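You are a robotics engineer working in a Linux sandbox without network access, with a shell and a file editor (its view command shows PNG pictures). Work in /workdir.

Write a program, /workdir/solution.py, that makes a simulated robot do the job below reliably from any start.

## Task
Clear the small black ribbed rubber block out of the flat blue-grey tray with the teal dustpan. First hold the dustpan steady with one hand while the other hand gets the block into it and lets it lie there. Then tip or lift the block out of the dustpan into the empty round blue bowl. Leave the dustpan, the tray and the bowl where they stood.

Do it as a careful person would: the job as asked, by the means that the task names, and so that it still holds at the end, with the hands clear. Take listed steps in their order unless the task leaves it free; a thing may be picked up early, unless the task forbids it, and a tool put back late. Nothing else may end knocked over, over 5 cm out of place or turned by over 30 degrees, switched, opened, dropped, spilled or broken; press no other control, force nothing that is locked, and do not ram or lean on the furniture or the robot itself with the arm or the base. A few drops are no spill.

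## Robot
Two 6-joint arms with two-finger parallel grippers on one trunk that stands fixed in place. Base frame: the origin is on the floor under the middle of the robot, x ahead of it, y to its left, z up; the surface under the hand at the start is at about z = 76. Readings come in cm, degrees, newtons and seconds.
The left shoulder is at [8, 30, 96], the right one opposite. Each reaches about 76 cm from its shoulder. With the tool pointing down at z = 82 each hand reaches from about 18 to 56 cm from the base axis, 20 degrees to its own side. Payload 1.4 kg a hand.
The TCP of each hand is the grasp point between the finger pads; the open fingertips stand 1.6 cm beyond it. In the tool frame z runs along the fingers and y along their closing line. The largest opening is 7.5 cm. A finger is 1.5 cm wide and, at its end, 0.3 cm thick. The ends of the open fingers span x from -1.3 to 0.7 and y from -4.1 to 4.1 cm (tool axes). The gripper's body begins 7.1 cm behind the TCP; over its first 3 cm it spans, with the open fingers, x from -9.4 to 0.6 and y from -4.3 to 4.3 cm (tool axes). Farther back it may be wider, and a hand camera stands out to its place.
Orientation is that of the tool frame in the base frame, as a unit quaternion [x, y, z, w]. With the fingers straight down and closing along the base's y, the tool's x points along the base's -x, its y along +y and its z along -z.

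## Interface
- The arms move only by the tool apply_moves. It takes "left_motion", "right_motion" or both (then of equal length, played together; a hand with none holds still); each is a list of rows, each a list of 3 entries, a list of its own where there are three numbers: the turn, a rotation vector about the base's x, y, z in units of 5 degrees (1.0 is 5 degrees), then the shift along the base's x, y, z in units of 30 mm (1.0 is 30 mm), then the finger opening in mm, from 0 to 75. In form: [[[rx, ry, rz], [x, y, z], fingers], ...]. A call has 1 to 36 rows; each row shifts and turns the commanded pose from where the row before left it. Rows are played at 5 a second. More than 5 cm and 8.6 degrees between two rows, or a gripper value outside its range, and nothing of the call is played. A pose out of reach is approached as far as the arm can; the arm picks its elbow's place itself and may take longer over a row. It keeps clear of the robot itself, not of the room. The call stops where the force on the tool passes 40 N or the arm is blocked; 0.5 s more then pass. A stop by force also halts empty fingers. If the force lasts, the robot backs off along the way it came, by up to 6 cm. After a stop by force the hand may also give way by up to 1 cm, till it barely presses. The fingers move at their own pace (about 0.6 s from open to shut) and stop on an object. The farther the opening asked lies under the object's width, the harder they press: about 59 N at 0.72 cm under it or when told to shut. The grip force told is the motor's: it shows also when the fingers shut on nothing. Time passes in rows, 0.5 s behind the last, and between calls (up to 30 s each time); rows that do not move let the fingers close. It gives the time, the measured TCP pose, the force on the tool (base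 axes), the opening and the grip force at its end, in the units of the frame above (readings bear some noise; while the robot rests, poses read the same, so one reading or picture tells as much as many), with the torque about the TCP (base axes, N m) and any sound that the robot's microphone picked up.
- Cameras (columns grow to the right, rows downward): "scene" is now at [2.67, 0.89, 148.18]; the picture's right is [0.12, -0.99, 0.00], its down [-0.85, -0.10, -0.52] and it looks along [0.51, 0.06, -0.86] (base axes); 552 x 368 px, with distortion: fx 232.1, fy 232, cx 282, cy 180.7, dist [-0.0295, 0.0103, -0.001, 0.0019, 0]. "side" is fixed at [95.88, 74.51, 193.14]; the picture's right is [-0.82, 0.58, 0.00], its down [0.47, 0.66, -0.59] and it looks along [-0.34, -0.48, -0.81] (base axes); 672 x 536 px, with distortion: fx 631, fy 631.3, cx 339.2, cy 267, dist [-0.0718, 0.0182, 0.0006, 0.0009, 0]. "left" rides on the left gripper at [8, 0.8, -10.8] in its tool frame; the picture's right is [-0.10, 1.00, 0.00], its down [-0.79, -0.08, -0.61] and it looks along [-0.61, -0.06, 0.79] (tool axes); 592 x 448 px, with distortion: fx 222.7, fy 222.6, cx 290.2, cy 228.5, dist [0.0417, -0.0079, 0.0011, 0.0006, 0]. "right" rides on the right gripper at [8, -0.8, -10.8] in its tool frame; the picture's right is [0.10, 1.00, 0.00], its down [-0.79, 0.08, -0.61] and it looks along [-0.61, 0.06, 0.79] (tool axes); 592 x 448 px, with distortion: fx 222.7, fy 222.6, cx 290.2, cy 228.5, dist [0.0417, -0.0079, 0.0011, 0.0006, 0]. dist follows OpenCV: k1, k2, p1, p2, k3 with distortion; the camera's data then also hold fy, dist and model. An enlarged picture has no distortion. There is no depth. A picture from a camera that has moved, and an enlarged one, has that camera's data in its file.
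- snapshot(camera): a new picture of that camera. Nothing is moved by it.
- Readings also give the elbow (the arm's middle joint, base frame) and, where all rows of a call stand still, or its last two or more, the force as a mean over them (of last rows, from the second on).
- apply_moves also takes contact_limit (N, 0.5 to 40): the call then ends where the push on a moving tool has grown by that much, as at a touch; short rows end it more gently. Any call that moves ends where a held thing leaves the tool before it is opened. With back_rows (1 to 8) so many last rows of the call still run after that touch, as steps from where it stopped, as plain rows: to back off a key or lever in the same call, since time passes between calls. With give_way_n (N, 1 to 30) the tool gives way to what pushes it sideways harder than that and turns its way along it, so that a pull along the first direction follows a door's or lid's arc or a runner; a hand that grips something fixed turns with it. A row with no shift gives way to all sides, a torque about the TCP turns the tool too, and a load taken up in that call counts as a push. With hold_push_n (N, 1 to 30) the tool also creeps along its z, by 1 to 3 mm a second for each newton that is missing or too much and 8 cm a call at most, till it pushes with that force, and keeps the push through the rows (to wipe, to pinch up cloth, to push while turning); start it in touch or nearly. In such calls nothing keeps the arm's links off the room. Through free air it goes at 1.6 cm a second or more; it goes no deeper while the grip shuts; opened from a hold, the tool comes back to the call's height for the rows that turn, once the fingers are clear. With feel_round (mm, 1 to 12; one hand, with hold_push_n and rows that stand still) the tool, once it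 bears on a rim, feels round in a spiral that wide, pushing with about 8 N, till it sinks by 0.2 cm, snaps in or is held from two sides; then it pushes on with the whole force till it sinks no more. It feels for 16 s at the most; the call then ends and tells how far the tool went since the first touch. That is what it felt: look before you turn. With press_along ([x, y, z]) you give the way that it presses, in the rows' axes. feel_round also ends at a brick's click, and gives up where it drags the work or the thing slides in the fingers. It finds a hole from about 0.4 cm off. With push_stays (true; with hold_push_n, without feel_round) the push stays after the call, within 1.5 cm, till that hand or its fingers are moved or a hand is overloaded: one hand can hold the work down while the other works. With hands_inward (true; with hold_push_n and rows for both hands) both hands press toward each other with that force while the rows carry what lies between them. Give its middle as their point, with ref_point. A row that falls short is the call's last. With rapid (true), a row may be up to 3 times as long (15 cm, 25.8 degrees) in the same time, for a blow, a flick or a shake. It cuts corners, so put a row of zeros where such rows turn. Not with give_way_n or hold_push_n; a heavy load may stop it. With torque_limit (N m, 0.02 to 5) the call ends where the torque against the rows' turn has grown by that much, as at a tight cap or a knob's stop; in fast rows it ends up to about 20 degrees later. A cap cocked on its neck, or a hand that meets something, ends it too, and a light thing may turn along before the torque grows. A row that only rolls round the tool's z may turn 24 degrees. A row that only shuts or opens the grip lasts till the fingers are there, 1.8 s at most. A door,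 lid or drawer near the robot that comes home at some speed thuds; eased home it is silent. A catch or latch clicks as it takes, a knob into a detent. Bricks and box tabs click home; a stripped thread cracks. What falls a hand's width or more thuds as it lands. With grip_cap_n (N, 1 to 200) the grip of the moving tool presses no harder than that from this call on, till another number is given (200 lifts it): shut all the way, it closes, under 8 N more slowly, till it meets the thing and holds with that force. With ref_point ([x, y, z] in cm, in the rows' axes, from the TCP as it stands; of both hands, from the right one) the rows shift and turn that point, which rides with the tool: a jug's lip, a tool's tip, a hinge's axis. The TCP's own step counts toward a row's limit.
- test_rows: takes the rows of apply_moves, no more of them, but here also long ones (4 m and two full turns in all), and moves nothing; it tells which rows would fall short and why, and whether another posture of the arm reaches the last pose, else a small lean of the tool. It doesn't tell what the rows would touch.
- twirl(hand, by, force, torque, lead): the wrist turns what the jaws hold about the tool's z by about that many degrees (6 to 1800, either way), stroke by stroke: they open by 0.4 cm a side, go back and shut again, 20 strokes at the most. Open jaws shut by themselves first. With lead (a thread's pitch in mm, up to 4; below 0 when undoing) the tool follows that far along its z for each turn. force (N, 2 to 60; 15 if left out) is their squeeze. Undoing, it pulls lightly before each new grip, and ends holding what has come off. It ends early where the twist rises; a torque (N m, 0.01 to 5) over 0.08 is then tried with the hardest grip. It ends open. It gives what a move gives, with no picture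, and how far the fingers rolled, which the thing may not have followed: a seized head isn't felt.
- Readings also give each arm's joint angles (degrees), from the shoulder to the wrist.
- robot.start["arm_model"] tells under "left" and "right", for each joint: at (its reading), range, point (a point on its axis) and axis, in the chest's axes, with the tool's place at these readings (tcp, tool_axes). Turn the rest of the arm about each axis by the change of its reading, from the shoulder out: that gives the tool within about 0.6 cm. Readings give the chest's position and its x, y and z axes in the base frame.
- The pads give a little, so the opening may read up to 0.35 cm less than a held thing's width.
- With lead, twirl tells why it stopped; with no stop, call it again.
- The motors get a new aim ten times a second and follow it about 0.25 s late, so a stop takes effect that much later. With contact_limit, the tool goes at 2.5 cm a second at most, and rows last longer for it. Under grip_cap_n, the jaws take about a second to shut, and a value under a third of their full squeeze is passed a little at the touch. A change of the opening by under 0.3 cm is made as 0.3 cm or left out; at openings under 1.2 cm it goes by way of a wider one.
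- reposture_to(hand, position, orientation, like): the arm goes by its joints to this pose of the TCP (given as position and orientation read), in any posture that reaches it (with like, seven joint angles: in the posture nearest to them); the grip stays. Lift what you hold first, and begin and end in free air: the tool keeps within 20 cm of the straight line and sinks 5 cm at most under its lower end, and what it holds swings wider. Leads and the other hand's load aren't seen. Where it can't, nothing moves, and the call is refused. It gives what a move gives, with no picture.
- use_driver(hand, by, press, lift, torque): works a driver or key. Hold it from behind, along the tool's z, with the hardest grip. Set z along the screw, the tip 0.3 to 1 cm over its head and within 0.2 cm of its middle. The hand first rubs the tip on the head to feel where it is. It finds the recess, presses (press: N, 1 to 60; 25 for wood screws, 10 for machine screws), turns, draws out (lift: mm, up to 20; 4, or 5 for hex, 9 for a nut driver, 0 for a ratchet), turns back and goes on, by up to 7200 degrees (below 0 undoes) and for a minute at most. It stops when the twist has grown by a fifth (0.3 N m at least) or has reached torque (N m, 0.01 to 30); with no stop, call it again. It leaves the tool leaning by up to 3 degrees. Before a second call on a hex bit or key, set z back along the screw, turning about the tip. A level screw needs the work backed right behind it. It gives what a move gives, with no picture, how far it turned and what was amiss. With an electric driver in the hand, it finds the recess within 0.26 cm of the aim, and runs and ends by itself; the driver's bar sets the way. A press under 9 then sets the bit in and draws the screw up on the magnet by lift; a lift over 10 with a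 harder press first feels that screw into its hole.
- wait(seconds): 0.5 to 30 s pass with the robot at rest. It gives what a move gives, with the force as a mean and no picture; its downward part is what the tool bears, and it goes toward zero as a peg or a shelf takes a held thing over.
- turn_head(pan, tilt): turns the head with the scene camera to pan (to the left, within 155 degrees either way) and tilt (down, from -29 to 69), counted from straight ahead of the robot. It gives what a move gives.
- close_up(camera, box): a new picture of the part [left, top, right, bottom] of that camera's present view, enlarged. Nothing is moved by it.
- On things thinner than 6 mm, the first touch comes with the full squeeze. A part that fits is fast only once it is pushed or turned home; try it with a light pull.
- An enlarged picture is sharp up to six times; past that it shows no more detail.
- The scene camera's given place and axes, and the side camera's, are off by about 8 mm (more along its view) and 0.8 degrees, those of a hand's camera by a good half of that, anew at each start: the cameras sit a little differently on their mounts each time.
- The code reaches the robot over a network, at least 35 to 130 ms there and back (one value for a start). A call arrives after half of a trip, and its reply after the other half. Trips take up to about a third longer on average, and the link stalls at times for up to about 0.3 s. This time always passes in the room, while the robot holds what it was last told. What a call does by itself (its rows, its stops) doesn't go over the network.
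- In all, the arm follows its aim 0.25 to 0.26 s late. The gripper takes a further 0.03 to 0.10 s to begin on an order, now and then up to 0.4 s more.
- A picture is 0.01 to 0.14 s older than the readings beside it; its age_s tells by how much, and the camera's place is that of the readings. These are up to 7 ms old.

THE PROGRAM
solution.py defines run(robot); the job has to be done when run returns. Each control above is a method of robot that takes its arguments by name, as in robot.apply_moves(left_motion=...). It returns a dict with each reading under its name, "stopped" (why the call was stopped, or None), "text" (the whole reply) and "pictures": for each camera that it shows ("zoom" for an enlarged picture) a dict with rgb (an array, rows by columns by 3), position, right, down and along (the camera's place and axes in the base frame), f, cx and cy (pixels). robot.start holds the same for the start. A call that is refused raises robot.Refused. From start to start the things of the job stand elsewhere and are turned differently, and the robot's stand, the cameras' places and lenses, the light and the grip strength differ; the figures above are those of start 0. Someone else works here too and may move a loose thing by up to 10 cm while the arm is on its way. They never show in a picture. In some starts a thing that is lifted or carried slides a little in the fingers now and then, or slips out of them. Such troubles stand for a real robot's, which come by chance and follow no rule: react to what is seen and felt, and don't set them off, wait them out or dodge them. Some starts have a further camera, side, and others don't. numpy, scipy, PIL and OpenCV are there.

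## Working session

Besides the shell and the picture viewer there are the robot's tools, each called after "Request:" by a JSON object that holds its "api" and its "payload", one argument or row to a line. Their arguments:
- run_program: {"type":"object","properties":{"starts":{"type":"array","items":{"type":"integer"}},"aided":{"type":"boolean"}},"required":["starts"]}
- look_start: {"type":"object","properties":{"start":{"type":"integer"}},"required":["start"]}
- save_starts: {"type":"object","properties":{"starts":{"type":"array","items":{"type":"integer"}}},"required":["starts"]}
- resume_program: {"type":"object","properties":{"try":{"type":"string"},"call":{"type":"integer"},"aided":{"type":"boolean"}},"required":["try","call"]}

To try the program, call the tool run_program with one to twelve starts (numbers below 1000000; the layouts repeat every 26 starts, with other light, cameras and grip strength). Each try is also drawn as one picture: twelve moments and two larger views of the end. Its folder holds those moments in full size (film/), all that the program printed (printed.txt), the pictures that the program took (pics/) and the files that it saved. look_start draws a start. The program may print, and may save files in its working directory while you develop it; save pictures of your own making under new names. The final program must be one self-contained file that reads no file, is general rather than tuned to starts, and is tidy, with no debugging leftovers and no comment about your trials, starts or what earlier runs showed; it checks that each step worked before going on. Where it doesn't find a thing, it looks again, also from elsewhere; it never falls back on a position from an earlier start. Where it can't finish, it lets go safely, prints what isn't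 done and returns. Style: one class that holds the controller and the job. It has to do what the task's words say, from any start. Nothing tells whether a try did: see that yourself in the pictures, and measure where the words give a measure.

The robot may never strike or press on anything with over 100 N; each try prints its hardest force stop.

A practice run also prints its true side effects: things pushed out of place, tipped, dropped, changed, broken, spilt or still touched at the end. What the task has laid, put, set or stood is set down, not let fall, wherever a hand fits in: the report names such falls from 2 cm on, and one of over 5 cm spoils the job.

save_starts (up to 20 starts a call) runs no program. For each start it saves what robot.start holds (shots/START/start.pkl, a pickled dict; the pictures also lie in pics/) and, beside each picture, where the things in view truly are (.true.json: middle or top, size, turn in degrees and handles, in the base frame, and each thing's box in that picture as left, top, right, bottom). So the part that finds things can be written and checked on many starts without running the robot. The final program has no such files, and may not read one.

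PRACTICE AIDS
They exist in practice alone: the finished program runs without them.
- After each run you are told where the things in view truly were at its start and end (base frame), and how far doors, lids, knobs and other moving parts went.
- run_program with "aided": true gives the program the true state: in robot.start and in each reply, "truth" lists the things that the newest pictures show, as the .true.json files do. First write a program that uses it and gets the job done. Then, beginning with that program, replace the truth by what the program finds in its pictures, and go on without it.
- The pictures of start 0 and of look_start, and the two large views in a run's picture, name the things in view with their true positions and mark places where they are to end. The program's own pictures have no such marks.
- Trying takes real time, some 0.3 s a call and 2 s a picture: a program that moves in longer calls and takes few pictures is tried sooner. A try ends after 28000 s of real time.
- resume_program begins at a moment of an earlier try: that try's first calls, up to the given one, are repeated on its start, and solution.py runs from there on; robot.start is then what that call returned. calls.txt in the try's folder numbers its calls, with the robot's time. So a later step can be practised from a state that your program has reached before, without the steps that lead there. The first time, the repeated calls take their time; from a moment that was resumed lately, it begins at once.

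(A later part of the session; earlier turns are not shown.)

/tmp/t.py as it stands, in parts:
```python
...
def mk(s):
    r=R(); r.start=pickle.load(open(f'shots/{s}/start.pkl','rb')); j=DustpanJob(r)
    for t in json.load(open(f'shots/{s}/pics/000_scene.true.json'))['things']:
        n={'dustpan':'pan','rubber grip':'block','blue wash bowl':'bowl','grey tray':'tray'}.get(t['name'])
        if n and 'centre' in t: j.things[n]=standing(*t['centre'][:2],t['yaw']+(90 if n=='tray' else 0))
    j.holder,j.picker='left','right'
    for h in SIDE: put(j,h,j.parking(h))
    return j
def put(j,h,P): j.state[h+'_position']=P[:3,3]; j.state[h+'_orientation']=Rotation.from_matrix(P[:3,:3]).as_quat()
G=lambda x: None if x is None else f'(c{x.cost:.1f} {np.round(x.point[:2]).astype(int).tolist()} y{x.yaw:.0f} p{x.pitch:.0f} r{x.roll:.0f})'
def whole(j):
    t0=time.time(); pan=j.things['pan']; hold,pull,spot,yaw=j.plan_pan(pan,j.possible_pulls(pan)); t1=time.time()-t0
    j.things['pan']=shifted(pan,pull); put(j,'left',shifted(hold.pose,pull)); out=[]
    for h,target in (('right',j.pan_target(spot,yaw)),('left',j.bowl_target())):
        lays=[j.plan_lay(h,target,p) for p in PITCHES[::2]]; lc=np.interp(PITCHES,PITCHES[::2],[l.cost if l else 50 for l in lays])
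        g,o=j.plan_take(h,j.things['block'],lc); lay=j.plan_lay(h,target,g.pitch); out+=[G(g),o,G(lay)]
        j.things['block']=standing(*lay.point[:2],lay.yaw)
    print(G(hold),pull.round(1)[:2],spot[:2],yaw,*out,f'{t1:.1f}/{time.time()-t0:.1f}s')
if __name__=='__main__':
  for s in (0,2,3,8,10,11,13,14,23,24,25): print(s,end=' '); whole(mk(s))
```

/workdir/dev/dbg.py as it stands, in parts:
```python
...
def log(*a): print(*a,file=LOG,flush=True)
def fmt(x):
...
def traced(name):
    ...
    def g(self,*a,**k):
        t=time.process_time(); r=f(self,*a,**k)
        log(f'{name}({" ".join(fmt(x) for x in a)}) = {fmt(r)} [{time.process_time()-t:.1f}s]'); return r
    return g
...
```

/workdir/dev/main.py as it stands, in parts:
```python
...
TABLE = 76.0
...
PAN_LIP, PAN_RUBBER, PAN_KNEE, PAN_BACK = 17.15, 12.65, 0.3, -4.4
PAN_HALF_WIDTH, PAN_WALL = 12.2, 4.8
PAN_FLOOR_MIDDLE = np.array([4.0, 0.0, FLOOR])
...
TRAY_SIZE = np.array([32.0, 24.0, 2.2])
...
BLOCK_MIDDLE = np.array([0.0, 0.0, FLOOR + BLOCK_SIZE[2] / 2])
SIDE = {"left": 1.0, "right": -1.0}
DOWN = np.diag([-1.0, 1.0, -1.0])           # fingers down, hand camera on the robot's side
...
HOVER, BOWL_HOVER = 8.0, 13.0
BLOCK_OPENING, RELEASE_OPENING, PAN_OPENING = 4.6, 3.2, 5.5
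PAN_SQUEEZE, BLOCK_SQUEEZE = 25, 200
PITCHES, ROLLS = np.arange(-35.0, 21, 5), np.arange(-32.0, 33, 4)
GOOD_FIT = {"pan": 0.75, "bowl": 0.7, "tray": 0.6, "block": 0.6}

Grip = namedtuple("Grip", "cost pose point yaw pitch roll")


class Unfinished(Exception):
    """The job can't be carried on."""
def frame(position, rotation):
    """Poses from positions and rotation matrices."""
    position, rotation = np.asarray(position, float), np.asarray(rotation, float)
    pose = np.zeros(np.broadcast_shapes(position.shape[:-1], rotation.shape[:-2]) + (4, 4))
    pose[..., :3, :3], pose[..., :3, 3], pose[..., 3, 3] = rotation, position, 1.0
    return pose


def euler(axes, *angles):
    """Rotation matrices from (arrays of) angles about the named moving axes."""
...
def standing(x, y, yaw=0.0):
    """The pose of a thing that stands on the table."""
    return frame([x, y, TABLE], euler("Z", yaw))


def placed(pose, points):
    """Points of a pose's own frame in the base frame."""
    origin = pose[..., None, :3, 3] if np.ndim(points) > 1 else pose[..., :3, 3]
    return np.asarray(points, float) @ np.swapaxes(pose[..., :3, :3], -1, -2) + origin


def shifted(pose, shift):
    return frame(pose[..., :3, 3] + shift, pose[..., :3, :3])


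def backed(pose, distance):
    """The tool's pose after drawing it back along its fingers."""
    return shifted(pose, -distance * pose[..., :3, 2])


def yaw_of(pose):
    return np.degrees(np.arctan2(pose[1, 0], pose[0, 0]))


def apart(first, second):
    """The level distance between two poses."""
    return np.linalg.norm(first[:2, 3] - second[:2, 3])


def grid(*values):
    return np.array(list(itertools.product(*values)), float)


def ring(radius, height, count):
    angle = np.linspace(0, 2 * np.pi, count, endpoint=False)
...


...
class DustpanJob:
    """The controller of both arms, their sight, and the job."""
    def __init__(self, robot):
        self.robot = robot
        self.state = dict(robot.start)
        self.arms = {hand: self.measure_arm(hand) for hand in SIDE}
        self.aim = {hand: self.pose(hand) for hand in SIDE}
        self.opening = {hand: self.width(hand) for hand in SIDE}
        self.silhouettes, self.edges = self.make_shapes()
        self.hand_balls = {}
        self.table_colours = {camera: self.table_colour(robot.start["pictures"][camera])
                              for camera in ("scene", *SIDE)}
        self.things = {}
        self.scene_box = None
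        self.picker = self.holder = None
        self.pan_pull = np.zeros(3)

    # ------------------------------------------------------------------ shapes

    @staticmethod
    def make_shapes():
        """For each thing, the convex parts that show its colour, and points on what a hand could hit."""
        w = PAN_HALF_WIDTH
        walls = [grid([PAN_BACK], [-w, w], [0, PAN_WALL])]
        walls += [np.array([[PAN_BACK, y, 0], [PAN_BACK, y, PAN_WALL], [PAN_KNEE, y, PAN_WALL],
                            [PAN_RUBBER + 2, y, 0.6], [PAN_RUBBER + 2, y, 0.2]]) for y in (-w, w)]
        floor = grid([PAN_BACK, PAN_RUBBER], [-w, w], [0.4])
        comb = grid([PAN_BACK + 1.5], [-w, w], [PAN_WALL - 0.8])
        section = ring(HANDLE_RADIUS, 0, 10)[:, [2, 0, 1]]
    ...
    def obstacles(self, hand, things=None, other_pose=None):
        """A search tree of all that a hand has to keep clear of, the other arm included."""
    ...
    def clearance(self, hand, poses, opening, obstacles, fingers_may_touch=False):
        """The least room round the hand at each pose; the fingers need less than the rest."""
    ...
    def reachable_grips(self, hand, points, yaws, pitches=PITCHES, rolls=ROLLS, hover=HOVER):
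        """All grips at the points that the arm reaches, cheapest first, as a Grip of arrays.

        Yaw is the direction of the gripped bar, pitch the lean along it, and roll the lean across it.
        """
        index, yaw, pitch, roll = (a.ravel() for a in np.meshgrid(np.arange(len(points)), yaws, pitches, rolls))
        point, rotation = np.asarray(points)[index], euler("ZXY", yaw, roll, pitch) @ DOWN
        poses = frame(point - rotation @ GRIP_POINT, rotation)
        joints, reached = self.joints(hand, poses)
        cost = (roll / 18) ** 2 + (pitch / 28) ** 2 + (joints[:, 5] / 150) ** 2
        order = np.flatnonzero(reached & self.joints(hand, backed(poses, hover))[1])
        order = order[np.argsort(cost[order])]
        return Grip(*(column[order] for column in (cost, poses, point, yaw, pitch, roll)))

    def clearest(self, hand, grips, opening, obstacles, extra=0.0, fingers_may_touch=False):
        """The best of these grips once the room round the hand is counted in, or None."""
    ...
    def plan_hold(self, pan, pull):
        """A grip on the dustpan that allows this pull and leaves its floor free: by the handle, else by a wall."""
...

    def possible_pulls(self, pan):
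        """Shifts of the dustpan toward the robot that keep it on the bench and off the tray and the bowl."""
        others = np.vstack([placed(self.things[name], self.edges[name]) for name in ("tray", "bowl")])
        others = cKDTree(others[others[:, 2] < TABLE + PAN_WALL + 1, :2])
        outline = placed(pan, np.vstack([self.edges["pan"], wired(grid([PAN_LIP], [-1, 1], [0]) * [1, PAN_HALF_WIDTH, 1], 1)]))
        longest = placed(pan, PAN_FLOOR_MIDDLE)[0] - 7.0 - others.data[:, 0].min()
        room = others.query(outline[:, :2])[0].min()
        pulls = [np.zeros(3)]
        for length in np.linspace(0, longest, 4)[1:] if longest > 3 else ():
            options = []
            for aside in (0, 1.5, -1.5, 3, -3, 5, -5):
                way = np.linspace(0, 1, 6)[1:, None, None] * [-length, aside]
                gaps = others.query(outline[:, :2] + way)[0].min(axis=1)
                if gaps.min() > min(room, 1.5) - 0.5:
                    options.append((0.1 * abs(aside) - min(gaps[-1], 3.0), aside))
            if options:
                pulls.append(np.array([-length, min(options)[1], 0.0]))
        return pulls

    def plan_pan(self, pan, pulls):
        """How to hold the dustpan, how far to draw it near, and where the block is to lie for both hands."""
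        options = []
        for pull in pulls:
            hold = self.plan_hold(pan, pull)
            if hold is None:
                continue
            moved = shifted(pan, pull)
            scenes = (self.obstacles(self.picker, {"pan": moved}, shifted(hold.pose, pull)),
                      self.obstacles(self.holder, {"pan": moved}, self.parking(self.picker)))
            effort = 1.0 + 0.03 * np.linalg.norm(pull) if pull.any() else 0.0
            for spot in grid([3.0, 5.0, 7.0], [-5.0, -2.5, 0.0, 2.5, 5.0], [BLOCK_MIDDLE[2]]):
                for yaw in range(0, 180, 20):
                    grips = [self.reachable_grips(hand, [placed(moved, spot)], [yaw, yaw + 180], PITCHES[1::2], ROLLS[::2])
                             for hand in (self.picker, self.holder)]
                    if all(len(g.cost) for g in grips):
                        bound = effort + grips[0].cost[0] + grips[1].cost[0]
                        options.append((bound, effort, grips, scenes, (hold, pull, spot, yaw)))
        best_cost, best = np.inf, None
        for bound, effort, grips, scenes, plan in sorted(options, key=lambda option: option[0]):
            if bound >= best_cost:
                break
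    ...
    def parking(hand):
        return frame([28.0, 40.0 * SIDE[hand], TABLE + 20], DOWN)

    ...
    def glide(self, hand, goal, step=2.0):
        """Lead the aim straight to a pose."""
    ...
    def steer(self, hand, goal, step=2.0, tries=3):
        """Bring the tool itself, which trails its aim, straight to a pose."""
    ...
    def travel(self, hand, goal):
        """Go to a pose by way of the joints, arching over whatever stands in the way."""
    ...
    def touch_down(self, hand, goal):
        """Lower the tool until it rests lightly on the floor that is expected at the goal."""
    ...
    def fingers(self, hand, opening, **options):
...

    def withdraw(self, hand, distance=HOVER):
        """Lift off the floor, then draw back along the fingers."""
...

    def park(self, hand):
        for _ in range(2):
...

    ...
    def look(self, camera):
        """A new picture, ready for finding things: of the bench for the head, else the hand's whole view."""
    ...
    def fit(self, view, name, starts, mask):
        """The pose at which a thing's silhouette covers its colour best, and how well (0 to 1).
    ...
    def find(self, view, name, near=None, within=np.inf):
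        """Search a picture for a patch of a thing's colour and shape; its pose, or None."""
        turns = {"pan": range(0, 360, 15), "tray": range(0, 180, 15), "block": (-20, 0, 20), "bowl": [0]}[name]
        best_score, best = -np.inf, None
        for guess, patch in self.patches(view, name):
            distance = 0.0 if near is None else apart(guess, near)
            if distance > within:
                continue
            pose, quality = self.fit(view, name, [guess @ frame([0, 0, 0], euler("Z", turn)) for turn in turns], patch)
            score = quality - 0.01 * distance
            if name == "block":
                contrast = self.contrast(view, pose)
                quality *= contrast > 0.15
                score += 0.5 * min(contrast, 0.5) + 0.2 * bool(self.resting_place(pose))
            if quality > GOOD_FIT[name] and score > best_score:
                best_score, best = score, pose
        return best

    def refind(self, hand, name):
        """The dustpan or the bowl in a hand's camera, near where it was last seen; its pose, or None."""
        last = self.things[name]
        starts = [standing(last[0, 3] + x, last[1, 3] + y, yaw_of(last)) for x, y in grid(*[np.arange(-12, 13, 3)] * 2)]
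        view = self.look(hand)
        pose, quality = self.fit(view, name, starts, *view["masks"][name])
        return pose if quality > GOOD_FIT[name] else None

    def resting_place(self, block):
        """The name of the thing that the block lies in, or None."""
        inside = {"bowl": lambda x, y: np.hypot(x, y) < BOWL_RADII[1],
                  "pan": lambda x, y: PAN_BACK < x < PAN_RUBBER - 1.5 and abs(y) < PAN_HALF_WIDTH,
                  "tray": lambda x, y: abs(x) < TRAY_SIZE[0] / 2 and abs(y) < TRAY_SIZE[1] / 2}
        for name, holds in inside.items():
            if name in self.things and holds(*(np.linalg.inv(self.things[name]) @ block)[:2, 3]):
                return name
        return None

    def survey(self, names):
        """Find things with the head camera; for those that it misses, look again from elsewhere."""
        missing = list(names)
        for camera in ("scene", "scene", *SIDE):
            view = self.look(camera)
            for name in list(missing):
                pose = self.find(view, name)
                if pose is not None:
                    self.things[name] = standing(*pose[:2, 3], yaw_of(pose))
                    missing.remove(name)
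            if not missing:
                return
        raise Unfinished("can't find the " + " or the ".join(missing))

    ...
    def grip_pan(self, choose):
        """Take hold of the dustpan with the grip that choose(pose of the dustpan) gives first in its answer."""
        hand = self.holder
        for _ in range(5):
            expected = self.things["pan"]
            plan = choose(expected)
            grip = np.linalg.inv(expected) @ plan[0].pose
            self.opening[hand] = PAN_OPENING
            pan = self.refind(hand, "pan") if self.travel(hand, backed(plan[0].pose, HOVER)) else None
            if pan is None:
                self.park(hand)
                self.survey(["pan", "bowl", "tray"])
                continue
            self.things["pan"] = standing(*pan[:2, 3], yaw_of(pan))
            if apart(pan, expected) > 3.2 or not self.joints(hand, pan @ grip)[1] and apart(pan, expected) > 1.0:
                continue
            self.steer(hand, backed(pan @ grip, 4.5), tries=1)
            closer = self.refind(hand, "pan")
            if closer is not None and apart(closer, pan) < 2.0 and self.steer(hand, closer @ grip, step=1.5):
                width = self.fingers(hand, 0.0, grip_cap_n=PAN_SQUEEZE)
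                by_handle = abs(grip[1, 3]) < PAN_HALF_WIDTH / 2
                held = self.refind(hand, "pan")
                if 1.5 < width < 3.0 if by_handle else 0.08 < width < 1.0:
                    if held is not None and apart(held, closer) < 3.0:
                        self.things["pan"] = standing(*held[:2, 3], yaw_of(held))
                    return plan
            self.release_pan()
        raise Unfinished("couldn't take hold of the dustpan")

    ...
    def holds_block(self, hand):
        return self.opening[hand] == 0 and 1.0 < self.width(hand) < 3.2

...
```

```bash
cd /workdir && cat > /tmp/t2.py <<'EOF'
import sys; sys.path.insert(0,'/tmp')
from t import *
def one(j,pan,pull):
    try: hold,pull,spot,yaw=j.plan_pan(pan,[pull])
    except Unfinished: print('   ',pull.round(1)[:2],'none'); return
    moved=shifted(pan,pull)
    sc=(j.obstacles('right',{'pan':moved},shifted(hold.pose,pull)),j.obstacles('left',{'pan':moved},j.parking('right')))
    out=[]
    for h,o,op in zip(('right','left'),sc,(RELEASE_OPENING,BLOCK_OPENING)):
        g=j.clearest(h,j.reachable_grips(h,[placed(moved,spot)],[yaw,yaw+180],PITCHES[1::2],ROLLS[::2]),op,o)
        out+=[G(g),'room %.1f'%j.clearance(h,g.pose,op,o)]
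    print('   ',pull.round(1)[:2],G(hold),spot[:2],*out)
seen=set()
for s in range(26):
    j=mk(s); pan=j.things['pan']; key=tuple(pan[:2,3].round(0))
    print(s,pan[:2,3],'bowl',j.things['bowl'][:2,3],'block',j.things['block'][:2,3])
    if key in seen: continue
    seen.add(key)
    for pull in j.possible_pulls(pan): one(j,pan,pull)
EOF
time python /tmp/t2.py
```

```text
0 [52.2 -3. ] bowl [57.6 27.7] block [ 49. -25.]
    [0. 0.] (c1.7 [40, -3] y0 p-30 r0) [ 5.  -2.5] (c2.7 [57, -6] y20 p-20 r24) room 2.6 (c2.3 [57, -6] y20 p-30 r-16) room 2.8
    [-3.4  1.5] (c1.9 [40, -3] y0 p-20 r0) [ 5. -5.] (c1.5 [54, -6] y40 p-20 r16) room 2.8 (c2.0 [54, -6] y40 p0 r-24) room 3.4
    [-6.8  1.5] (c3.1 [40, -3] y0 p-10 r4) [ 7. -5.] (c1.4 [52, -6] y300 p10 r8) room 2.3 (c1.2 [52, -6] y300 p-30 r0) room 3.4
    [-10.2   1.5] (c7.3 [43, -3] y0 p-10 r0) [ 5. -5.] (c1.9 [47, -6] y280 p10 r-8) room 2.1 (c0.6 [47, -6] y280 p-20 r0) room 4.2
1 [47.2 -3. ] bowl [54.3 26.8] block [ 44. -25.]
    [0. 0.] (c2.3 [35, -3] y0 p-15 r4) [ 5. -5.] (c3.0 [52, -8] y20 p-10 r24) room 2.1 (c1.5 [52, -8] y20 p-20 r-16) room 3.8
    [-3.4  1.5] (c4.4 [35, -3] y0 p-5 r4) [ 7. -5.] (c1.4 [51, -6] y300 p10 r8) room 2.3 (c1.2 [51, -6] y300 p-30 r0) room 3.4
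    [-6.8  1.5] (c7.8 [38, -3] y0 p-5 r4) [ 7. -5.] (c2.2 [47, -6] y300 p20 r0) room 2.0 (c0.5 [47, -6] y300 p-20 r0) room 4.7
    [-10.2   1.5] (c22.2 [38, -3] y0 p10 r-24) [ 7. -5.] (c0.2 [44, -6] y20 p0 r8) room 3.5 (c0.5 [44, -6] y20 p-10 r-8) room 4.7
2 [52.2 -8. ] bowl [51.1 23.7] block [ 49. -30.]
    [0. 0.] (c1.7 [40, -8] y0 p-30 r0) [ 5. -5.] (c3.6 [57, -13] y20 p-20 r24) room 2.1 (c7.7 [57, -13] y20 p-30 r-32) room 1.4
    [-3.4  1.5] (c2.0 [40, -8] y0 p-20 r0) [ 7. -5.] (c2.2 [56, -12] y60 p-30 r16) room 2.8 (c3.7 [56, -12] y60 p0 r-32) room 2.9
    [-6.8  1.5] (c3.9 [40, -8] y0 p-10 r-4) [ 7.  -2.5] (c1.1 [52, -9] y300 p10 r8) room 2.5 (c2.3 [52, -9] y300 p-30 r8) room 2.2
    [-10.2   1.5] (c8.8 [43, -8] y0 p-10 r-8) [ 7.  -2.5] (c1.0 [49, -9] y280 p10 r0) room 2.5 (c1.4 [49, -9] y280 p-20 r16) room 3.6
3 [57.2 -8. ] bowl [53.4 23.6] block [ 54. -30.]
    [0. 0.] none
    [-3.7  1.5] (c1.7 [45, -8] y0 p-30 r0) [ 5. -5.] (c2.9 [59, -12] y20 p-20 r16) room 1.9 (c7.7 [59, -12] y20 p-30 r-32) room 1.4
    [-7.4  1.5] (c1.7 [45, -8] y0 p-25 r0) [ 5. -5.] (c2.8 [55, -12] y20 p-20 r16) room 2.0 (c4.2 [55, -12] y20 p-30 r-24) room 2.2
    [-11.1   1.5] (c4.3 [48, -8] y0 p-25 r-4) [ 7. -5.] (c1.5 [53, -12] y100 p-30 r0) room 3.0 (c2.0 [53, -12] y280 p-30 r16) room 3.4
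4 [52.2 -3. ] bowl [56.8 26.7] block [ 49. -25.]
5 [52.2 -3. ] bowl [50.6 29.8] block [ 49. -25.]
6 [57.2 -8. ] bowl [51.4 26. ] block [ 54. -30.]
7 [52.2 -3. ] bowl [53.  26.6] block [ 49. -25.]
8 [62.2 -3. ] bowl [56.5 27.8] block [ 59. -25.]
    [0. 0.] none
    [-4.3  1.5] (c1.6 [50, -3] y0 p-30 r0) [ 3.  -2.5] (c6.1 [61, -4] y20 p-30 r24) room 1.4 (c8.6 [61, -4] y20 p-20 r-32) room 1.0
    [-8.7  1.5] (c1.6 [50, -3] y0 p-30 r0) [ 3. -5.] (c1.9 [57, -6] y20 p-20 r16) room 2.4 (c4.9 [57, -6] y20 p-10 r-32) room 2.0
    [-13.    1.5] (c1.7 [50, -3] y0 p-25 r0) [ 7. -5.] (c1.2 [56, -6] y280 p0 r8) room 2.5 (c2.0 [56, -6] y280 p-30 r16) room 3.4
9 [52.2 -8. ] bowl [49.  23.9] block [ 49. -30.]
10 [57.2 -3. ] bowl [52.3 26.7] block [ 54. -25.]
    [0. 0.] (c1.6 [45, -3] y0 p-30 r0) [ 3. -5.] (c4.7 [60, -8] y20 p-30 r16) room 1.6 (c10.4 [60, -8] y20 p-30 r-32) room 0.8
    [-4.1  1.5] (c1.6 [45, -3] y0 p-30 r0) [ 3. -5.] (c1.9 [56, -6] y20 p-20 r16) room 2.4 (c4.9 [56, -6] y20 p-10 r-32) room 2.0
    [-8.1  1.5] (c1.7 [45, -3] y0 p-25 r0) [ 7. -5.] (c1.2 [56, -6] y280 p0 r8) room 2.5 (c2.0 [56, -6] y280 p-30 r16) room 3.4
    [-12.2   1.5] (c4.3 [45, -3] y0 p-10 r-4) [ 7.  -2.5] (c0.8 [52, -4] y300 p10 r8) room 2.8 (c0.7 [52, -4] y300 p-20 r8) room 4.5
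11 [57.4 -2.3] bowl [52.7 28.7] block [ 49. -30.]
    [0. 0.] none
    [-5.1  0. ] (c1.7 [45, -4] y8 p-30 r0) [ 5. -5.] (c5.0 [58, -7] y40 p-30 r24) room 1.8 (c4.1 [58, -7] y40 p-10 r-32) room 2.5
    [-10.2   0. ] (c2.4 [45, -4] y8 p-15 r-4) [ 7. -5.] (c2.2 [55, -6] y60 p-30 r16) room 2.8 (c2.2 [55, -6] y60 p0 r-24) room 4.0
    [-15.4   0. ] (c8.7 [49, -4] y8 p-10 r-12) [ 7. -5.] (c1.0 [50, -6] y280 p0 r0) room 2.5 (c0.8 [50, -6] y280 p-20 r8) room 4.7
12 [57.2 -8. ] bowl [50.7 26.9] block [ 54. -30.]
13 [47.2  2. ] bowl [49.5 35.8] block [ 44. -20.]
    [0. 0.] (c2.3 [35, 2] y0 p-15 r4) [ 7.  -2.5] (c2.3 [54, 0] y300 p10 r16) room 2.2 (c0.7 [54, 0] y300 p-20 r8) room 4.5
    [-3.4  1.5] (c3.9 [35, 2] y0 p-5 r12) [ 7. -5.] (c3.7 [51, -2] y300 p20 r8) room 1.5 (c0.5 [51, -2] y300 p-20 r0) room 4.7
    [-6.8  1.5] (c7.7 [38, 2] y0 p-5 r8) [ 7. -5.] (c3.6 [47, -2] y280 p20 r-8) room 1.6 (c0.4 [47, -2] y280 p-10 r8) room 3.7
    [-10.2   1.5] (c21.2 [38, 2] y0 p10 r-24) [ 7. -5.] (c0.8 [44, -2] y20 p0 r16) room 4.2 (c0.3 [44, -2] y20 p-10 r0) room 4.6
14 [52.2 -8. ] bowl [62.2 26.2] block [ 49. -30.]
15 [52.2 -3. ] bowl [55.3 25.2] block [ 49. -25.]
16 [52.2 -8. ] bowl [52.3 24.1] block [ 49. -30.]
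17 [47.2 -3. ] bowl [50.6 25. ] block [ 44. -25.]
18 [52.2 -8. ] bowl [60.5 22.7] block [ 49. -30.]
19 [52.2 -3. ] bowl [50.3 32.2] block [ 49. -25.]
20 [52.2 -3. ] bowl [51.2 30.6] block [ 49. -25.]
21 [57.2 -8. ] bowl [49.9 26.3] block [ 54. -30.]
22 [57.2 -8. ] bowl [58.6 20.6] block [ 54. -30.]
23 [52.2 -3. ] bowl [62.7 28.3] block [ 49. -25.]
24 [68.4 -3. ] bowl [52.3 30.9] block [ 54. -30.]
    [0. 0.] (c4.9 [58, 8] y8 p-40 r0) [7.  2.5] (c1.3 [62, -6] y20 p-30 r8) room 4.1 (c4.8 [62, -6] y20 p-30 r-32) room 2.6
    [-5.1  0. ] (c4.9 [58, 8] y8 p-40 r0) [7. 0.] (c1.3 [56, -4] y340 p-10 r16) room 2.7 (c1.4 [56, -4] y340 p-30 r-8) room 4.7
    [-10.3   0. ] (c5.0 [58, 8] y8 p-40 r0) [7.  2.5] (c0.4 [52, -6] y320 p0 r8) room 3.5 (c1.1 [52, -6] y320 p-30 r0) room 4.7
    [-15.4   0. ] (c5.1 [58, 8] y8 p-40 r0) [7.  2.5] (c0.1 [46, -6] y340 p0 r0) room 3.7 (c0.5 [46, -6] y340 p-20 r0) room 4.7
25 [57.2 -8. ] bowl [64.5 23.4] block [ 54. -30.]
real	1m13.422s
user	1m12.127s
sys	0m0.335s
```

```bash
cd /workdir && python - <<'EOF'
s=open('dev/main.py').read()
def rep(a,b,n=1):
    global s
    assert s.count(a)==n,(a,s.count(a)); s=s.replace(a,b)
def between(a,b,new):
    global s
    i=s.index(a); k=s.index(b,i) if b else len(s); s=s[:i]+new+s[k:]
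rep('''"tray": 0.6, "block": 0.6}''','''"tray": 0.6, "block": 0.68}''')
rep('''quality *= contrast > 0.15''','''quality *= contrast > 0.35''')
rep('''        self.pan_pull = np.zeros(3)
''','''        self.pan_home = None
        self.taken_from = None
''')
rep('''Grip = namedtuple("Grip", "cost pose point yaw pitch roll")
''','''Grip = namedtuple("Grip", "cost pose point yaw pitch roll")
Target = namedtuple("Target", "name points yaws hover")
''')
rep('''def grid(*values):''','''def turn_between(first, second, period=360.0):
    """The least turn about the vertical from one pose to another, for a thing that repeats after the period."""
    return (yaw_of(second) - yaw_of(first) + period / 2) % period - period / 2


def grid(*values):''')
rep('''        cost = (roll / 18) ** 2 + (pitch / 28) ** 2''','''        cost = (roll / 22) ** 2 + (pitch / 28) ** 2''')
between('    def possible_pulls(','    @staticmethod\n    def parking(','''    def possible_pulls(self, pan):
        """Shifts of the dustpan toward the robot that keep it on the bench and off the tray and the bowl."""
        lip = np.linspace([PAN_LIP, -PAN_HALF_WIDTH, 0], [PAN_LIP, PAN_HALF_WIDTH, 0], 25)
        outline = placed(pan, np.vstack([self.edges["pan"], lip]))
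        others = [placed(self.things[name], self.edges[name]) for name in ("tray", "bowl")]
        longest = placed(pan, PAN_FLOOR_MIDDLE)[0] - 7.0 - min(points[:, 0].min() for points in others)
        pulls = grid(-np.linspace(0, longest, 4)[1:], [-3.0, 0.0, 2.0, 4.0, 6.0], [0.0]) if longest > 3 else np.zeros((0, 3))
        ways = np.linspace(0, pulls, 5)[:, :, None]
        free = np.ones(len(pulls), bool)
        for points in others:
            gaps = cKDTree(points).query(outline + ways)[0].min(axis=-1)
            free &= gaps.min(axis=0) > np.minimum(gaps[0], 3.5) - 0.3
        return [np.zeros(3), *pulls[free]]

    def plan_pan(self):
        """How to hold the dustpan, how far to draw it near, and where the block is to lie for both hands."""
        pan, options = self.things["pan"], []
        for pull in self.possible_pulls(pan):
            hold = self.plan_hold(pan, pull)
            if hold is None:
                continue
            moved = shifted(pan, pull)
            scenes = (self.obstacles(self.picker, {"pan": moved}, shifted(hold.pose, pull)),
                      self.obstacles(self.holder, {"pan": moved}, self.parking(self.picker)))
            effort = 0.5 * hold.cost + (1.5 + 0.03 * np.linalg.norm(pull) if pull.any() else 0.0)
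            for spot in grid([3.0, 4.5, 6.0], [-5.0, -2.5, 0.0, 2.5, 5.0], [BLOCK_MIDDLE[2]]):
                grips = [self.reachable_grips(hand, [placed(moved, spot)], np.arange(0, 360, 20), PITCHES[1::2], ROLLS[::2])
                         for hand in (self.picker, self.holder)]
                for yaw in range(0, 180, 20):
                    lays, takes = (Grip(*(column[g.yaw % 180 == yaw] for column in g)) for g in grips)
                    takes = takes._replace(cost=takes.cost + self.taking_cost(takes))
                    if len(lays.cost) and len(takes.cost):
                        bound = effort + lays.cost.min() + takes.cost.min()
                        options.append((bound, effort, lays, takes, scenes, (hold, pull, spot, yaw)))
        best_cost, best = np.inf, None
        for bound, effort, lays, takes, scenes, plan in sorted(options, key=lambda option: option[0]):
            if bound >= best_cost:
                break
            lay = self.clearest(self.picker, lays, RELEASE_OPENING, scenes[0])
            take = lay and self.clearest(self.holder, takes, BLOCK_OPENING, scenes[1])
            if take and effort + lay.cost + take.cost < best_cost:
                best_cost, best = effort + lay.cost + take.cost, plan
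        if best is None:
            raise Unfinished("the dustpan stands where the hands can't both work on it")
        return best

    @staticmethod
    def taking_cost(grips):
        """A lean across the block keeps one open finger off the floor, so it costs more at taking than at laying."""
        return (grips.roll / 14) ** 2

    def plan_lay(self, hand, target, pitch):
        """The best way to lay the block, held at this pitch, at one of the target's points and yaws; or None."""
        points = placed(self.things[target.name], target.points)
        grips = self.reachable_grips(hand, points, target.yaws, pitch + np.arange(-10, 11, 5), ROLLS, target.hover)
        extra = ((grips.pitch - pitch) / 12) ** 2 + (np.linalg.norm(grips.point - points[0], axis=1) / 4) ** 2
        return self.clearest(hand, grips, RELEASE_OPENING, self.obstacles(hand), extra)

    def plan_take(self, hand, target):
        """The grip on the block, and the opening for it, that serves best for laying it at the target."""
        block = self.things["block"]
        lays = [self.plan_lay(hand, target, pitch) for pitch in PITCHES[1::2]]
        grips = self.reachable_grips(hand, placed(block, BLOCK_MIDDLE + grid([0, -1.2, 1.2], [0], [0])),
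                                     yaw_of(block) + np.array([0, 180]))
        extra = (np.interp(grips.pitch, PITCHES[1::2], [lay.cost if lay else 50.0 for lay in lays])
                 + self.taking_cost(grips) + np.linalg.norm(grips.point[:, :2] - block[:2, 3], axis=1))
        obstacles = self.obstacles(hand)
        options = []
        for opening, cost in ((BLOCK_OPENING, 0.0), (RELEASE_OPENING + 0.2, 1.5)):
            grip = self.clearest(hand, grips, opening, obstacles, extra + cost)
            if grip:
                options.append((grip, opening))
        if not options:
            raise Unfinished("the block lies where the hand can't take it")
        return min(options, key=lambda option: option[0].cost)

''')
between('    def refind(','    def resting_place(','''    def refind(self, hand, name, expected):
        """A thing in a hand's camera, near where it is expected and turned as little as its shape allows; or None."""
        view = self.look(hand)
        if name == "block":
            pose = self.find(view, name, expected, within=12)
            if pose is None:
                return None
            return standing(*pose[:2, 3], yaw_of(expected) + turn_between(expected, pose, 180))
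        starts = [shifted(expected, shift) for shift in grid(*[np.arange(-9, 10, 3)] * 2, [0])]
        pose, quality = self.fit(view, name, starts, *view["masks"][name])
        return pose if quality > GOOD_FIT[name] else None

''')
rep('''abs(x) < TRAY_SIZE[0] / 2 and abs(y) < TRAY_SIZE[1] / 2}''','''abs(x) < TRAY_SIZE[0] / 2 - 1 and abs(y) < TRAY_SIZE[1] / 2 - 1}''')
between('    def survey(',None,'''    def views(self, hand):
        """Pictures of the bench: from the head, and then from a hand that is led over it."""
        for _ in range(2):
            yield self.look("scene")
        for y in (25.0, 5.0, -8.0):
            lookout = frame([42.0, y * SIDE[hand], TABLE + 22], euler("Z", (y - 30) * SIDE[hand]) @ DOWN)
            if self.clearance(hand, lookout, self.opening[hand], self.obstacles(hand)) > 4 and self.travel(hand, lookout):
                yield self.look(hand)

    def survey(self, hand, names):
        """Take a hand out of the head camera's view and find things; look from elsewhere for those that it misses."""
        self.park(hand)
        missing = list(names)
        for view in self.views(hand):
            for name in list(missing):
                pose = self.find(view, name)
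                if pose is not None:
                    self.things[name] = standing(*pose[:2, 3], yaw_of(pose))
                    missing.remove(name)
            if not missing:
                return
        raise Unfinished("can't find the " + " or the ".join(missing))

    # ------------------------------------------------------------------ handling

    def approach(self, hand, name, pose, heights, tolerance):
        """Come down toward a tool pose on or in a thing, and correct it by the hand's camera at each height.

        Gives the corrected pose; or None if the way is blocked or the thing is not where the head camera saw it.
        """
        expected = self.things[name]
        for height in heights:
            hover = backed(pose, height)
            if not (self.travel(hand, hover) if height == heights[0] else self.steer(hand, hover, tries=1)):
                return None
            seen = self.refind(hand, name, expected)
            if seen is None or apart(seen, expected) > tolerance or abs(turn_between(expected, seen)) > 5 * tolerance:
                return None
            pose, expected = seen @ np.linalg.inv(expected) @ pose, seen
        return pose

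    def grip_pan(self, hold, tolerance):
        """Take hold of the dustpan; tell whether its handle or wall is then between the fingers."""
        hand = self.holder
        self.opening[hand] = PAN_OPENING
        pose = self.approach(hand, "pan", hold.pose, (HOVER, 4.5), tolerance)
        if pose is None:
            return False
        if self.steer(hand, pose, step=1.5):
            width = self.fingers(hand, 0.0, grip_cap_n=PAN_SQUEEZE)
            by_handle = abs((np.linalg.inv(self.things["pan"]) @ hold.pose)[1, 3]) < PAN_HALF_WIDTH / 2
            if 1.5 < width < 3.0 if by_handle else 0.08 < width < 1.0:
                return True
        self.release_pan()
        return False

    def slide_pan(self, shift, turn=0.0):
        """Slide the held dustpan over the bench, turning it about its middle."""
        hand, pan, before = self.holder, self.things["pan"], self.pose(self.holder)
        goal = frame(pan[:3, 3] + shift, euler("Z", turn) @ pan[:3, :3]) @ np.linalg.inv(pan) @ before
        self.steer(hand, goal, step=0.8)
        pan = self.pose(hand) @ np.linalg.inv(before) @ pan
        self.things["pan"] = standing(*pan[:2, 3], yaw_of(pan))

    def release_pan(self):
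        self.fingers(self.holder, PAN_OPENING)
        self.withdraw(self.holder)

    def holds_block(self, hand):
        return self.opening[hand] == 0 and 1.0 < self.width(hand) < 3.2

    def take_block(self, hand, target, tolerance):
        """Try to pick the block up so that it can be laid at the target; the grip's pitch."""
        grip, self.opening[hand] = self.plan_take(hand, target)
        pose = self.approach(hand, "block", grip.pose, (HOVER, 5.0), tolerance)
        if pose is not None:
            if self.touch_down(hand, pose):
                self.fingers(hand, 0.0, grip_cap_n=BLOCK_SQUEEZE)
                self.taken_from = pose
            self.withdraw(hand, target.hover if self.resting_place(self.things["block"]) == "bowl" else HOVER)
        return grip.pitch

    def lay_block(self, hand, target, pitch, tolerance):
        """Carry the held block to the target and set it down; tell whether it was let go there."""
        lay = self.plan_lay(hand, target, pitch)
        if lay is None:
            raise Unfinished("there is no room to lay the block down")
        pose = self.approach(hand, target.name, lay.pose, (target.hover,), tolerance)
        if pose is None or not self.holds_block(hand):
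            return False
        laid = self.steer(hand, backed(pose, 6.0), tries=1) and self.touch_down(hand, pose) and self.holds_block(hand)
        if laid:
            self.fingers(hand, RELEASE_OPENING)
            self.things["block"] = standing(*lay.point[:2], lay.yaw)
        self.withdraw(hand, target.hover)
        return laid

    def move_block(self, hand, target, watched):
        """Lay the block into the target, taking it up anew whenever it is missed or lost; the watched things may move."""
        pitch = 0.0
        for attempt in range(7):
            tolerance = 3.5 + 0.5 * attempt
            if not self.holds_block(hand):
                pitch = self.take_block(hand, target, tolerance)
            laid = self.holds_block(hand) and self.lay_block(hand, target, pitch, tolerance)
            self.survey(hand, watched if self.holds_block(hand) else watched + ["block"])
            if laid and self.resting_place(self.things["block"]) == target.name:
                return
        raise Unfinished("the block was missed or lost too often")

    def let_go(self):
        """Set down what the hands hold, and take them out of the way."""
        for hand in SIDE:
            if self.taken_from is not None and self.opening[hand] == 0 and hand != self.pan_hand:
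                self.travel(hand, backed(self.taken_from, HOVER))
                self.touch_down(hand, self.taken_from)
            if self.opening[hand] == 0:
                self.fingers(hand, BLOCK_OPENING)
                self.withdraw(hand)
            self.travel(hand, self.parking(hand))

    # ------------------------------------------------------------------ the job

    def block_into_pan(self):
        """One hand holds the dustpan, drawn near if need be, while the other lays the block into it."""
        for hand in SIDE:
            self.glide(hand, shifted(self.aim[hand], [0, 0, 6.0]))
            self.park(hand)
        self.survey("right", ["pan", "bowl", "tray", "block"])
        bowl_is_left = self.things["bowl"][1, 3] > self.things["tray"][1, 3]
        self.holder, self.picker = ("left", "right") if bowl_is_left else ("right", "left")
        for attempt in range(5):
            hold, pull, spot, yaw = self.plan_pan()
            if self.grip_pan(hold, 2.5 + attempt):
                break
            self.survey(self.holder, ["pan", "bowl", "tray", "block"])
        else:
            raise Unfinished("couldn't take hold of the dustpan")
        self.pan_home = self.things["pan"]
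        if pull.any():
            self.slide_pan(pull)
        points = spot + np.array([[0, 0, 0], [-1.5, 0, 0], [0, 1.5, 0], [0, -1.5, 0]])
        self.move_block(self.picker, Target("pan", points, yaw + np.array([0, -10, 10, 180, 170, 190]), HOVER), [])
        self.release_pan()

    def block_into_bowl(self):
        """The hand on the bowl's side lifts the block out of the dustpan and sets it down in the bowl."""
        self.survey(self.holder, ["pan", "bowl", "block"])
        points = np.vstack([[0, 0, 0], ring(1.7, 0, 6), ring(3.2, 0, 10)]) + BLOCK_MIDDLE + [0, 0, 0.2]
        self.move_block(self.holder, Target("bowl", points, np.arange(0, 360, 15), BOWL_HOVER), ["pan", "bowl"])

    def put_pan_back(self):
        """Slide the dustpan to where it stood, unless it stands there."""
        for attempt in range(5):
            self.survey(self.holder, ["pan"])
            pan = self.things["pan"]
            shift, turn = (self.pan_home - pan)[:3, 3], turn_between(pan, self.pan_home)
            if np.linalg.norm(shift) < 1.8 + 0.3 * attempt and abs(turn) < 8:
                return
            hold = self.plan_hold(pan, shift)
            if hold is None:
                break
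            if self.grip_pan(hold, 3.5 + attempt):
                self.slide_pan(shift, turn)
                self.release_pan()
        raise Unfinished("couldn't slide the dustpan there")

    def attempt(self, step, undone):
        """Carry out a step; where it can't be finished, say so and let go."""
        try:
            step()
            return True
        except (Unfinished, self.robot.Refused) as reason:
            print(f"Not done: {undone}: {reason}.")
            self.let_go()
            return False

    def run(self):
        if self.attempt(self.block_into_pan, "getting the block into the dustpan, and from there into the bowl"):
            self.attempt(self.block_into_bowl, "getting the block from the dustpan into the bowl")
        if self.pan_home is not None:
            self.attempt(self.put_pan_back, "putting the dustpan back where it stood")


def run(robot):
    DustpanJob(robot).run()
''')
# what each hand holds
rep('''        self.taken_from = None
''','''        self.taken_from = {}
''')
rep('''                self.taken_from = pose
''','''                self.taken_from[hand] = pose
''')
rep('''        return self.opening[hand] == 0 and 1.0 < self.width(hand) < 3.2''','''        return hand in self.taken_from and self.opening[hand] == 0 and 1.0 < self.width(hand) < 3.2''')
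rep('''            if self.taken_from is not None and self.opening[hand] == 0 and hand != self.pan_hand:
                self.travel(hand, backed(self.taken_from, HOVER))
                self.touch_down(hand, self.taken_from)
''','''            if self.holds_block(hand):
                self.travel(hand, backed(self.taken_from[hand], HOVER))
                self.touch_down(hand, self.taken_from[hand])
''')
rep('''        hand = self.holder
        self.opening[hand] = PAN_OPENING
''','''        hand = self.holder
        self.taken_from.pop(hand, None)
        self.opening[hand] = PAN_OPENING
''')
open('dev/main.py','w').write(s)
EOF
cat > dev/build.sh <<'EOF'
#!/bin/sh
cd /workdir; (cat dev/main.py; echo; echo 'TRACE="plan_pan plan_take refind touch_down grip_pan slide_pan lay_block survey"'; cat dev/dbg.py) > solution.py
EOF
python - <<'EOF'
s=open('/workdir/dev/dbg.py').read()
s=s.replace("""        log(f'{name}(""","""        if name=='survey': log('  things',{n:fmt(p) for n,p in self.things.items() if n in a[1]})
        log(f'{name}(""")
s+='''
_fit=DustpanJob.fit
def fit2(self,view,name,starts,mask):
    r=_fit(self,view,name,starts,mask)
    if name!='block' and view['camera']!='scene': log('      fit',name,fmt(r))
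    return r
DustpanJob.fit=fit2
_lay=DustpanJob.plan_lay
def lay2(self,hand,target,pitch):
    r=_lay(self,hand,target,pitch)
    if self.holds_block(hand): log('plan_lay',fmt(r))
    return r
DustpanJob.plan_lay=lay2
'''
open('/workdir/dev/dbg.py','w').write(s)
s=open('/tmp/t.py').read()
a=s.index('def whole')
s=s[:a]+'''def whole(j):
    t0=time.time(); pan=j.things['pan']; hold,pull,spot,yaw=j.plan_pan(); t1=time.time()-t0
    j.things['pan']=shifted(pan,pull); put(j,'left',shifted(hold.pose,pull)); out=[]
    T1=Target("pan", spot + np.array([[0, 0, 0], [-1.5, 0, 0], [0, 1.5, 0], [0, -1.5, 0]]), yaw + np.array([0, -10, 10, 180, 170, 190]), HOVER)
    T2=Target("bowl", np.vstack([[0, 0, 0], ring(1.7, 0, 6), ring(3.2, 0, 10)]) + BLOCK_MIDDLE + [0, 0, 0.2], np.arange(0, 360, 15), BOWL_HOVER)
    for h,target in (('right',T1),('left',T2)):
        g,o=j.plan_take(h,target); lay=j.plan_lay(h,target,g.pitch); out+=[G(g),o,G(lay)]
        j.things['block']=standing(*lay.point[:2],lay.yaw)
    print(G(hold),pull.round(1)[:2],spot[:2],yaw,*out,f'{t1:.1f}/{time.time()-t0:.1f}s')
if __name__=='__main__':
  for s in (0,1,2,3,8,10,11,13,14,22,23,24,25): print(s,end=' '); whole(mk(s))
'''
open('/tmp/t.py','w').write(s)
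EOF
python /tmp/t.py; sh dev/build.sh
```

```text
0 (c3.5 [40, -3] y0 p-10 r4) [-6.8  6. ] [ 6. -5.] 120 (c2.3 [49, -25] y90 p10 r0) 4.6 (c1.9 [51, -2] y300 p10 r8) (c3.5 [51, -2] y-60 p-20 r0) 4.6 (c3.0 [54, 27] y0 p-20 r-4) 21.6/29.7s
1 (c2.3 [35, -3] y0 p-15 r4) [0. 0.] [ 6. -5.] 120 (c2.3 [44, -25] y-90 p10 r0) 4.6 (c1.8 [53, -8] y300 p10 r8) (c4.4 [53, -8] y-60 p-30 r4) 4.6 (c2.7 [51, 27] y0 p-25 r0) 13.0/20.6s
2 (c4.3 [40, -8] y0 p-10 r-4) [-7.  6.] [ 6.  -2.5] 120 (c1.3 [49, -30] y90 p10 r0) 4.6 (c0.9 [51, -4] y290 p10 r4) (c2.9 [51, -4] y-70 p-20 r8) 4.6 (c1.8 [52, 22] y345 p-10 r-4) 18.8/23.5s
3 (c2.0 [45, -8] y0 p-20 r-4) [-8.8  6. ] [ 3.  -2.5] 20 (c1.6 [54, -30] y-90 p-10 r0) 4.6 (c1.1 [51, -6] y20 p-10 r20) (c3.9 [51, -6] y20 p-20 r-12) 4.6 (c1.8 [55, 23] y0 p-10 r-4) 6.4/10.6s
8 (c3.6 [53, -3] y0 p-30 r0) [-15.1   6. ] [ 3. -5.] 20 (c1.6 [59, -25] y90 p-10 r-8) 4.6 (c0.7 [50, -2] y20 p-10 r16) (c1.7 [50, -2] y20 p-10 r-8) 4.6 (c1.0 [58, 29] y300 p-5 r8) 9.4/15.9s
10 (c1.9 [45, -3] y0 p-20 r4) [-9.5  4. ] [ 6. -5.] 120 (c1.5 [54, -25] y90 p0 r0) 4.6 (c1.2 [54, -6] y300 p0 r8) (c4.1 [54, -6] y-60 p-30 r0) 4.6 (c2.7 [49, 28] y345 p-25 r0) 10.6/16.6s
11 (c2.4 [45, -4] y8 p-15 r-4) [-10.2   4. ] [ 4.5 -5. ] 80 (c3.0 [49, -30] y90 p-25 r0) 4.6 (c1.7 [53, -4] y80 p-30 r4) (c3.3 [53, -4] y260 p-10 r16) 4.6 (c0.6 [53, 29] y0 p-5 r0) 16.6/22.2s
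13 (c2.3 [35, 2] y0 p-15 r4) [0. 0.] [ 4.5 -5. ] 20 (c2.0 [44, -20] y90 p-10 r0) 4.6 (c1.6 [52, -4] y20 p-10 r16) (c2.7 [52, -4] y20 p-15 r-12) 4.6 (c1.1 [50, 36] y15 p-5 r0) 6.2/12.8s
14 (c4.3 [40, -8] y0 p-10 r-4) [-6.8  6. ] [ 6.  -2.5] 100 (c1.3 [49, -30] y-90 p10 r0) 4.6 (c0.9 [51, -4] y290 p10 r4) (c3.6 [51, -4] y-70 p-25 r0) 4.6 (c2.6 [59, 28] y330 p-25 r0) 21.3/27.5s
22 (c3.1 [45, -8] y0 p-15 r-8) [-10.2   4. ] [ 4.5 -2.5] 20 (c1.3 [54, -30] y-90 p-10 r0) 4.6 (c0.8 [52, -8] y20 p-10 r16) (c4.8 [52, -8] y20 p-25 r-12) 4.6 (c2.6 [56, 22] y345 p-25 r0) 10.8/17.1s
23 (c3.5 [40, -3] y0 p-10 r4) [-6.8  6. ] [ 6. -5.] 120 (c2.3 [49, -25] y90 p10 r0) 4.6 (c1.9 [51, -2] y300 p10 r8) (c3.3 [51, -2] y-60 p-20 r0) 4.6 (c2.8 [60, 27] y30 p-25 r0) 22.7/30.3s
24 (c4.9 [58, 8] y8 p-40 r0) [-17.5   6. ] [4.5 2.5] 0 (c0.6 [54, -30] y-90 p-5 r0) 4.6 (c0.1 [47, 0] y-10 p-5 r4) (c0.8 [47, 0] y-10 p-10 r0) 4.6 (c0.6 [52, 31] y0 p-5 r0) 0.9/4.1s
25 (c3.3 [45, -8] y0 p-15 r-8) [-10.2   6. ] [ 4.5 -2.5] 20 (c1.3 [54, -30] y-90 p-10 r0) 4.6 (c0.8 [52, -6] y20 p-10 r16) (c4.2 [52, -6] y20 p-25 r-8) 4.6 (c2.6 [61, 22] y15 p-25 r0) 15.5/20.3s
```

```bash
cd /workdir && python - <<'EOF'
s=open('dev/main.py').read()
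def rep(a,b,n=1):
    global s
    assert s.count(a)==n,(a,s.count(a)); s=s.replace(a,b)
rep('''        longest = placed(pan, PAN_FLOOR_MIDDLE)[0] - 7.0 - min(points[:, 0].min() for points in others)
''','''        bench_front = min(points[points[:, 2] < TABLE + 2.5, 0].min() for points in others)
        longest = placed(pan, PAN_FLOOR_MIDDLE)[0] - 7.0 - bench_front
''')
rep('1.5 + 0.03 * np.linalg.norm(pull)','1.2 + 0.08 * np.linalg.norm(pull)')
open('dev/main.py','w').write(s)
EOF
sh dev/build.sh; python -c "import ast;ast.parse(open('solution.py').read())"; grep -n "def " dev/main.py | wc -l
```

```text
76
```

Request:
{"api": "run_program", "payload": {
  "starts": [2],
  "aided": true
}}

```text
start 2: the program ran to its end; ended at 167 s after 79 calls; force stops 0; side effects: none; picture: runs/010_start2/film.png
truly, at the start (base frame, cm): dustpan middle [52.2, -8.0, 79.2], turned 0.0 degrees; rubber grip middle [49.0, -30.0, 77.2], turned -90.0 degrees; dustpan top [56.0, -8.0, 76.5], turned 0.0 degrees; blue wash bowl middle [51.1, 23.7, 80.6], turned -50.0 degrees; grey tray middle [55.0, -34.0, 77.1], turned -90.0 degrees; left bench drawer middle [54.8, 18.0, 63.3], slid to 0.0 (shut 0.0, open 31.0); right bench drawer middle [54.8, -44.0, 63.3], slid to 0.0 (shut 0.0, open 31.0); sponge middle [75.0, 48.0, 77.6]
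truly, at the end (base frame, cm): dustpan middle [52.6, -6.5, 79.2], turned 0.0 degrees; rubber grip middle [50.0, -29.7, 77.2], turned -91.0 degrees; dustpan top [56.4, -6.5, 76.5], turned 0.0 degrees; blue wash bowl middle [51.1, 23.7, 80.6], turned -50.0 degrees; grey tray middle [55.7, -33.9, 77.1], turned -90.0 degrees; right bench drawer middle [54.8, -44.0, 63.3], slid to 0.0 (shut 0.0, open 31.0)
truly, parts that move: left bench drawer slides from 0 (shut) to 310 (open) mm: 0 at the start, 0 to 0 on the way, 0 at the end; right bench drawer slides from 0 (shut) to 310 (open) mm: 0 at the start, 0 to 0 on the way, 0 at the end; kitchen scale tare button slides from 0 (shut) to 2 (open) mm: -0 at the start, -0 to -0 on the way, -0 at the end
Not done: getting the block into the dustpan, and from there into the bowl: the block was missed or lost too often.
```

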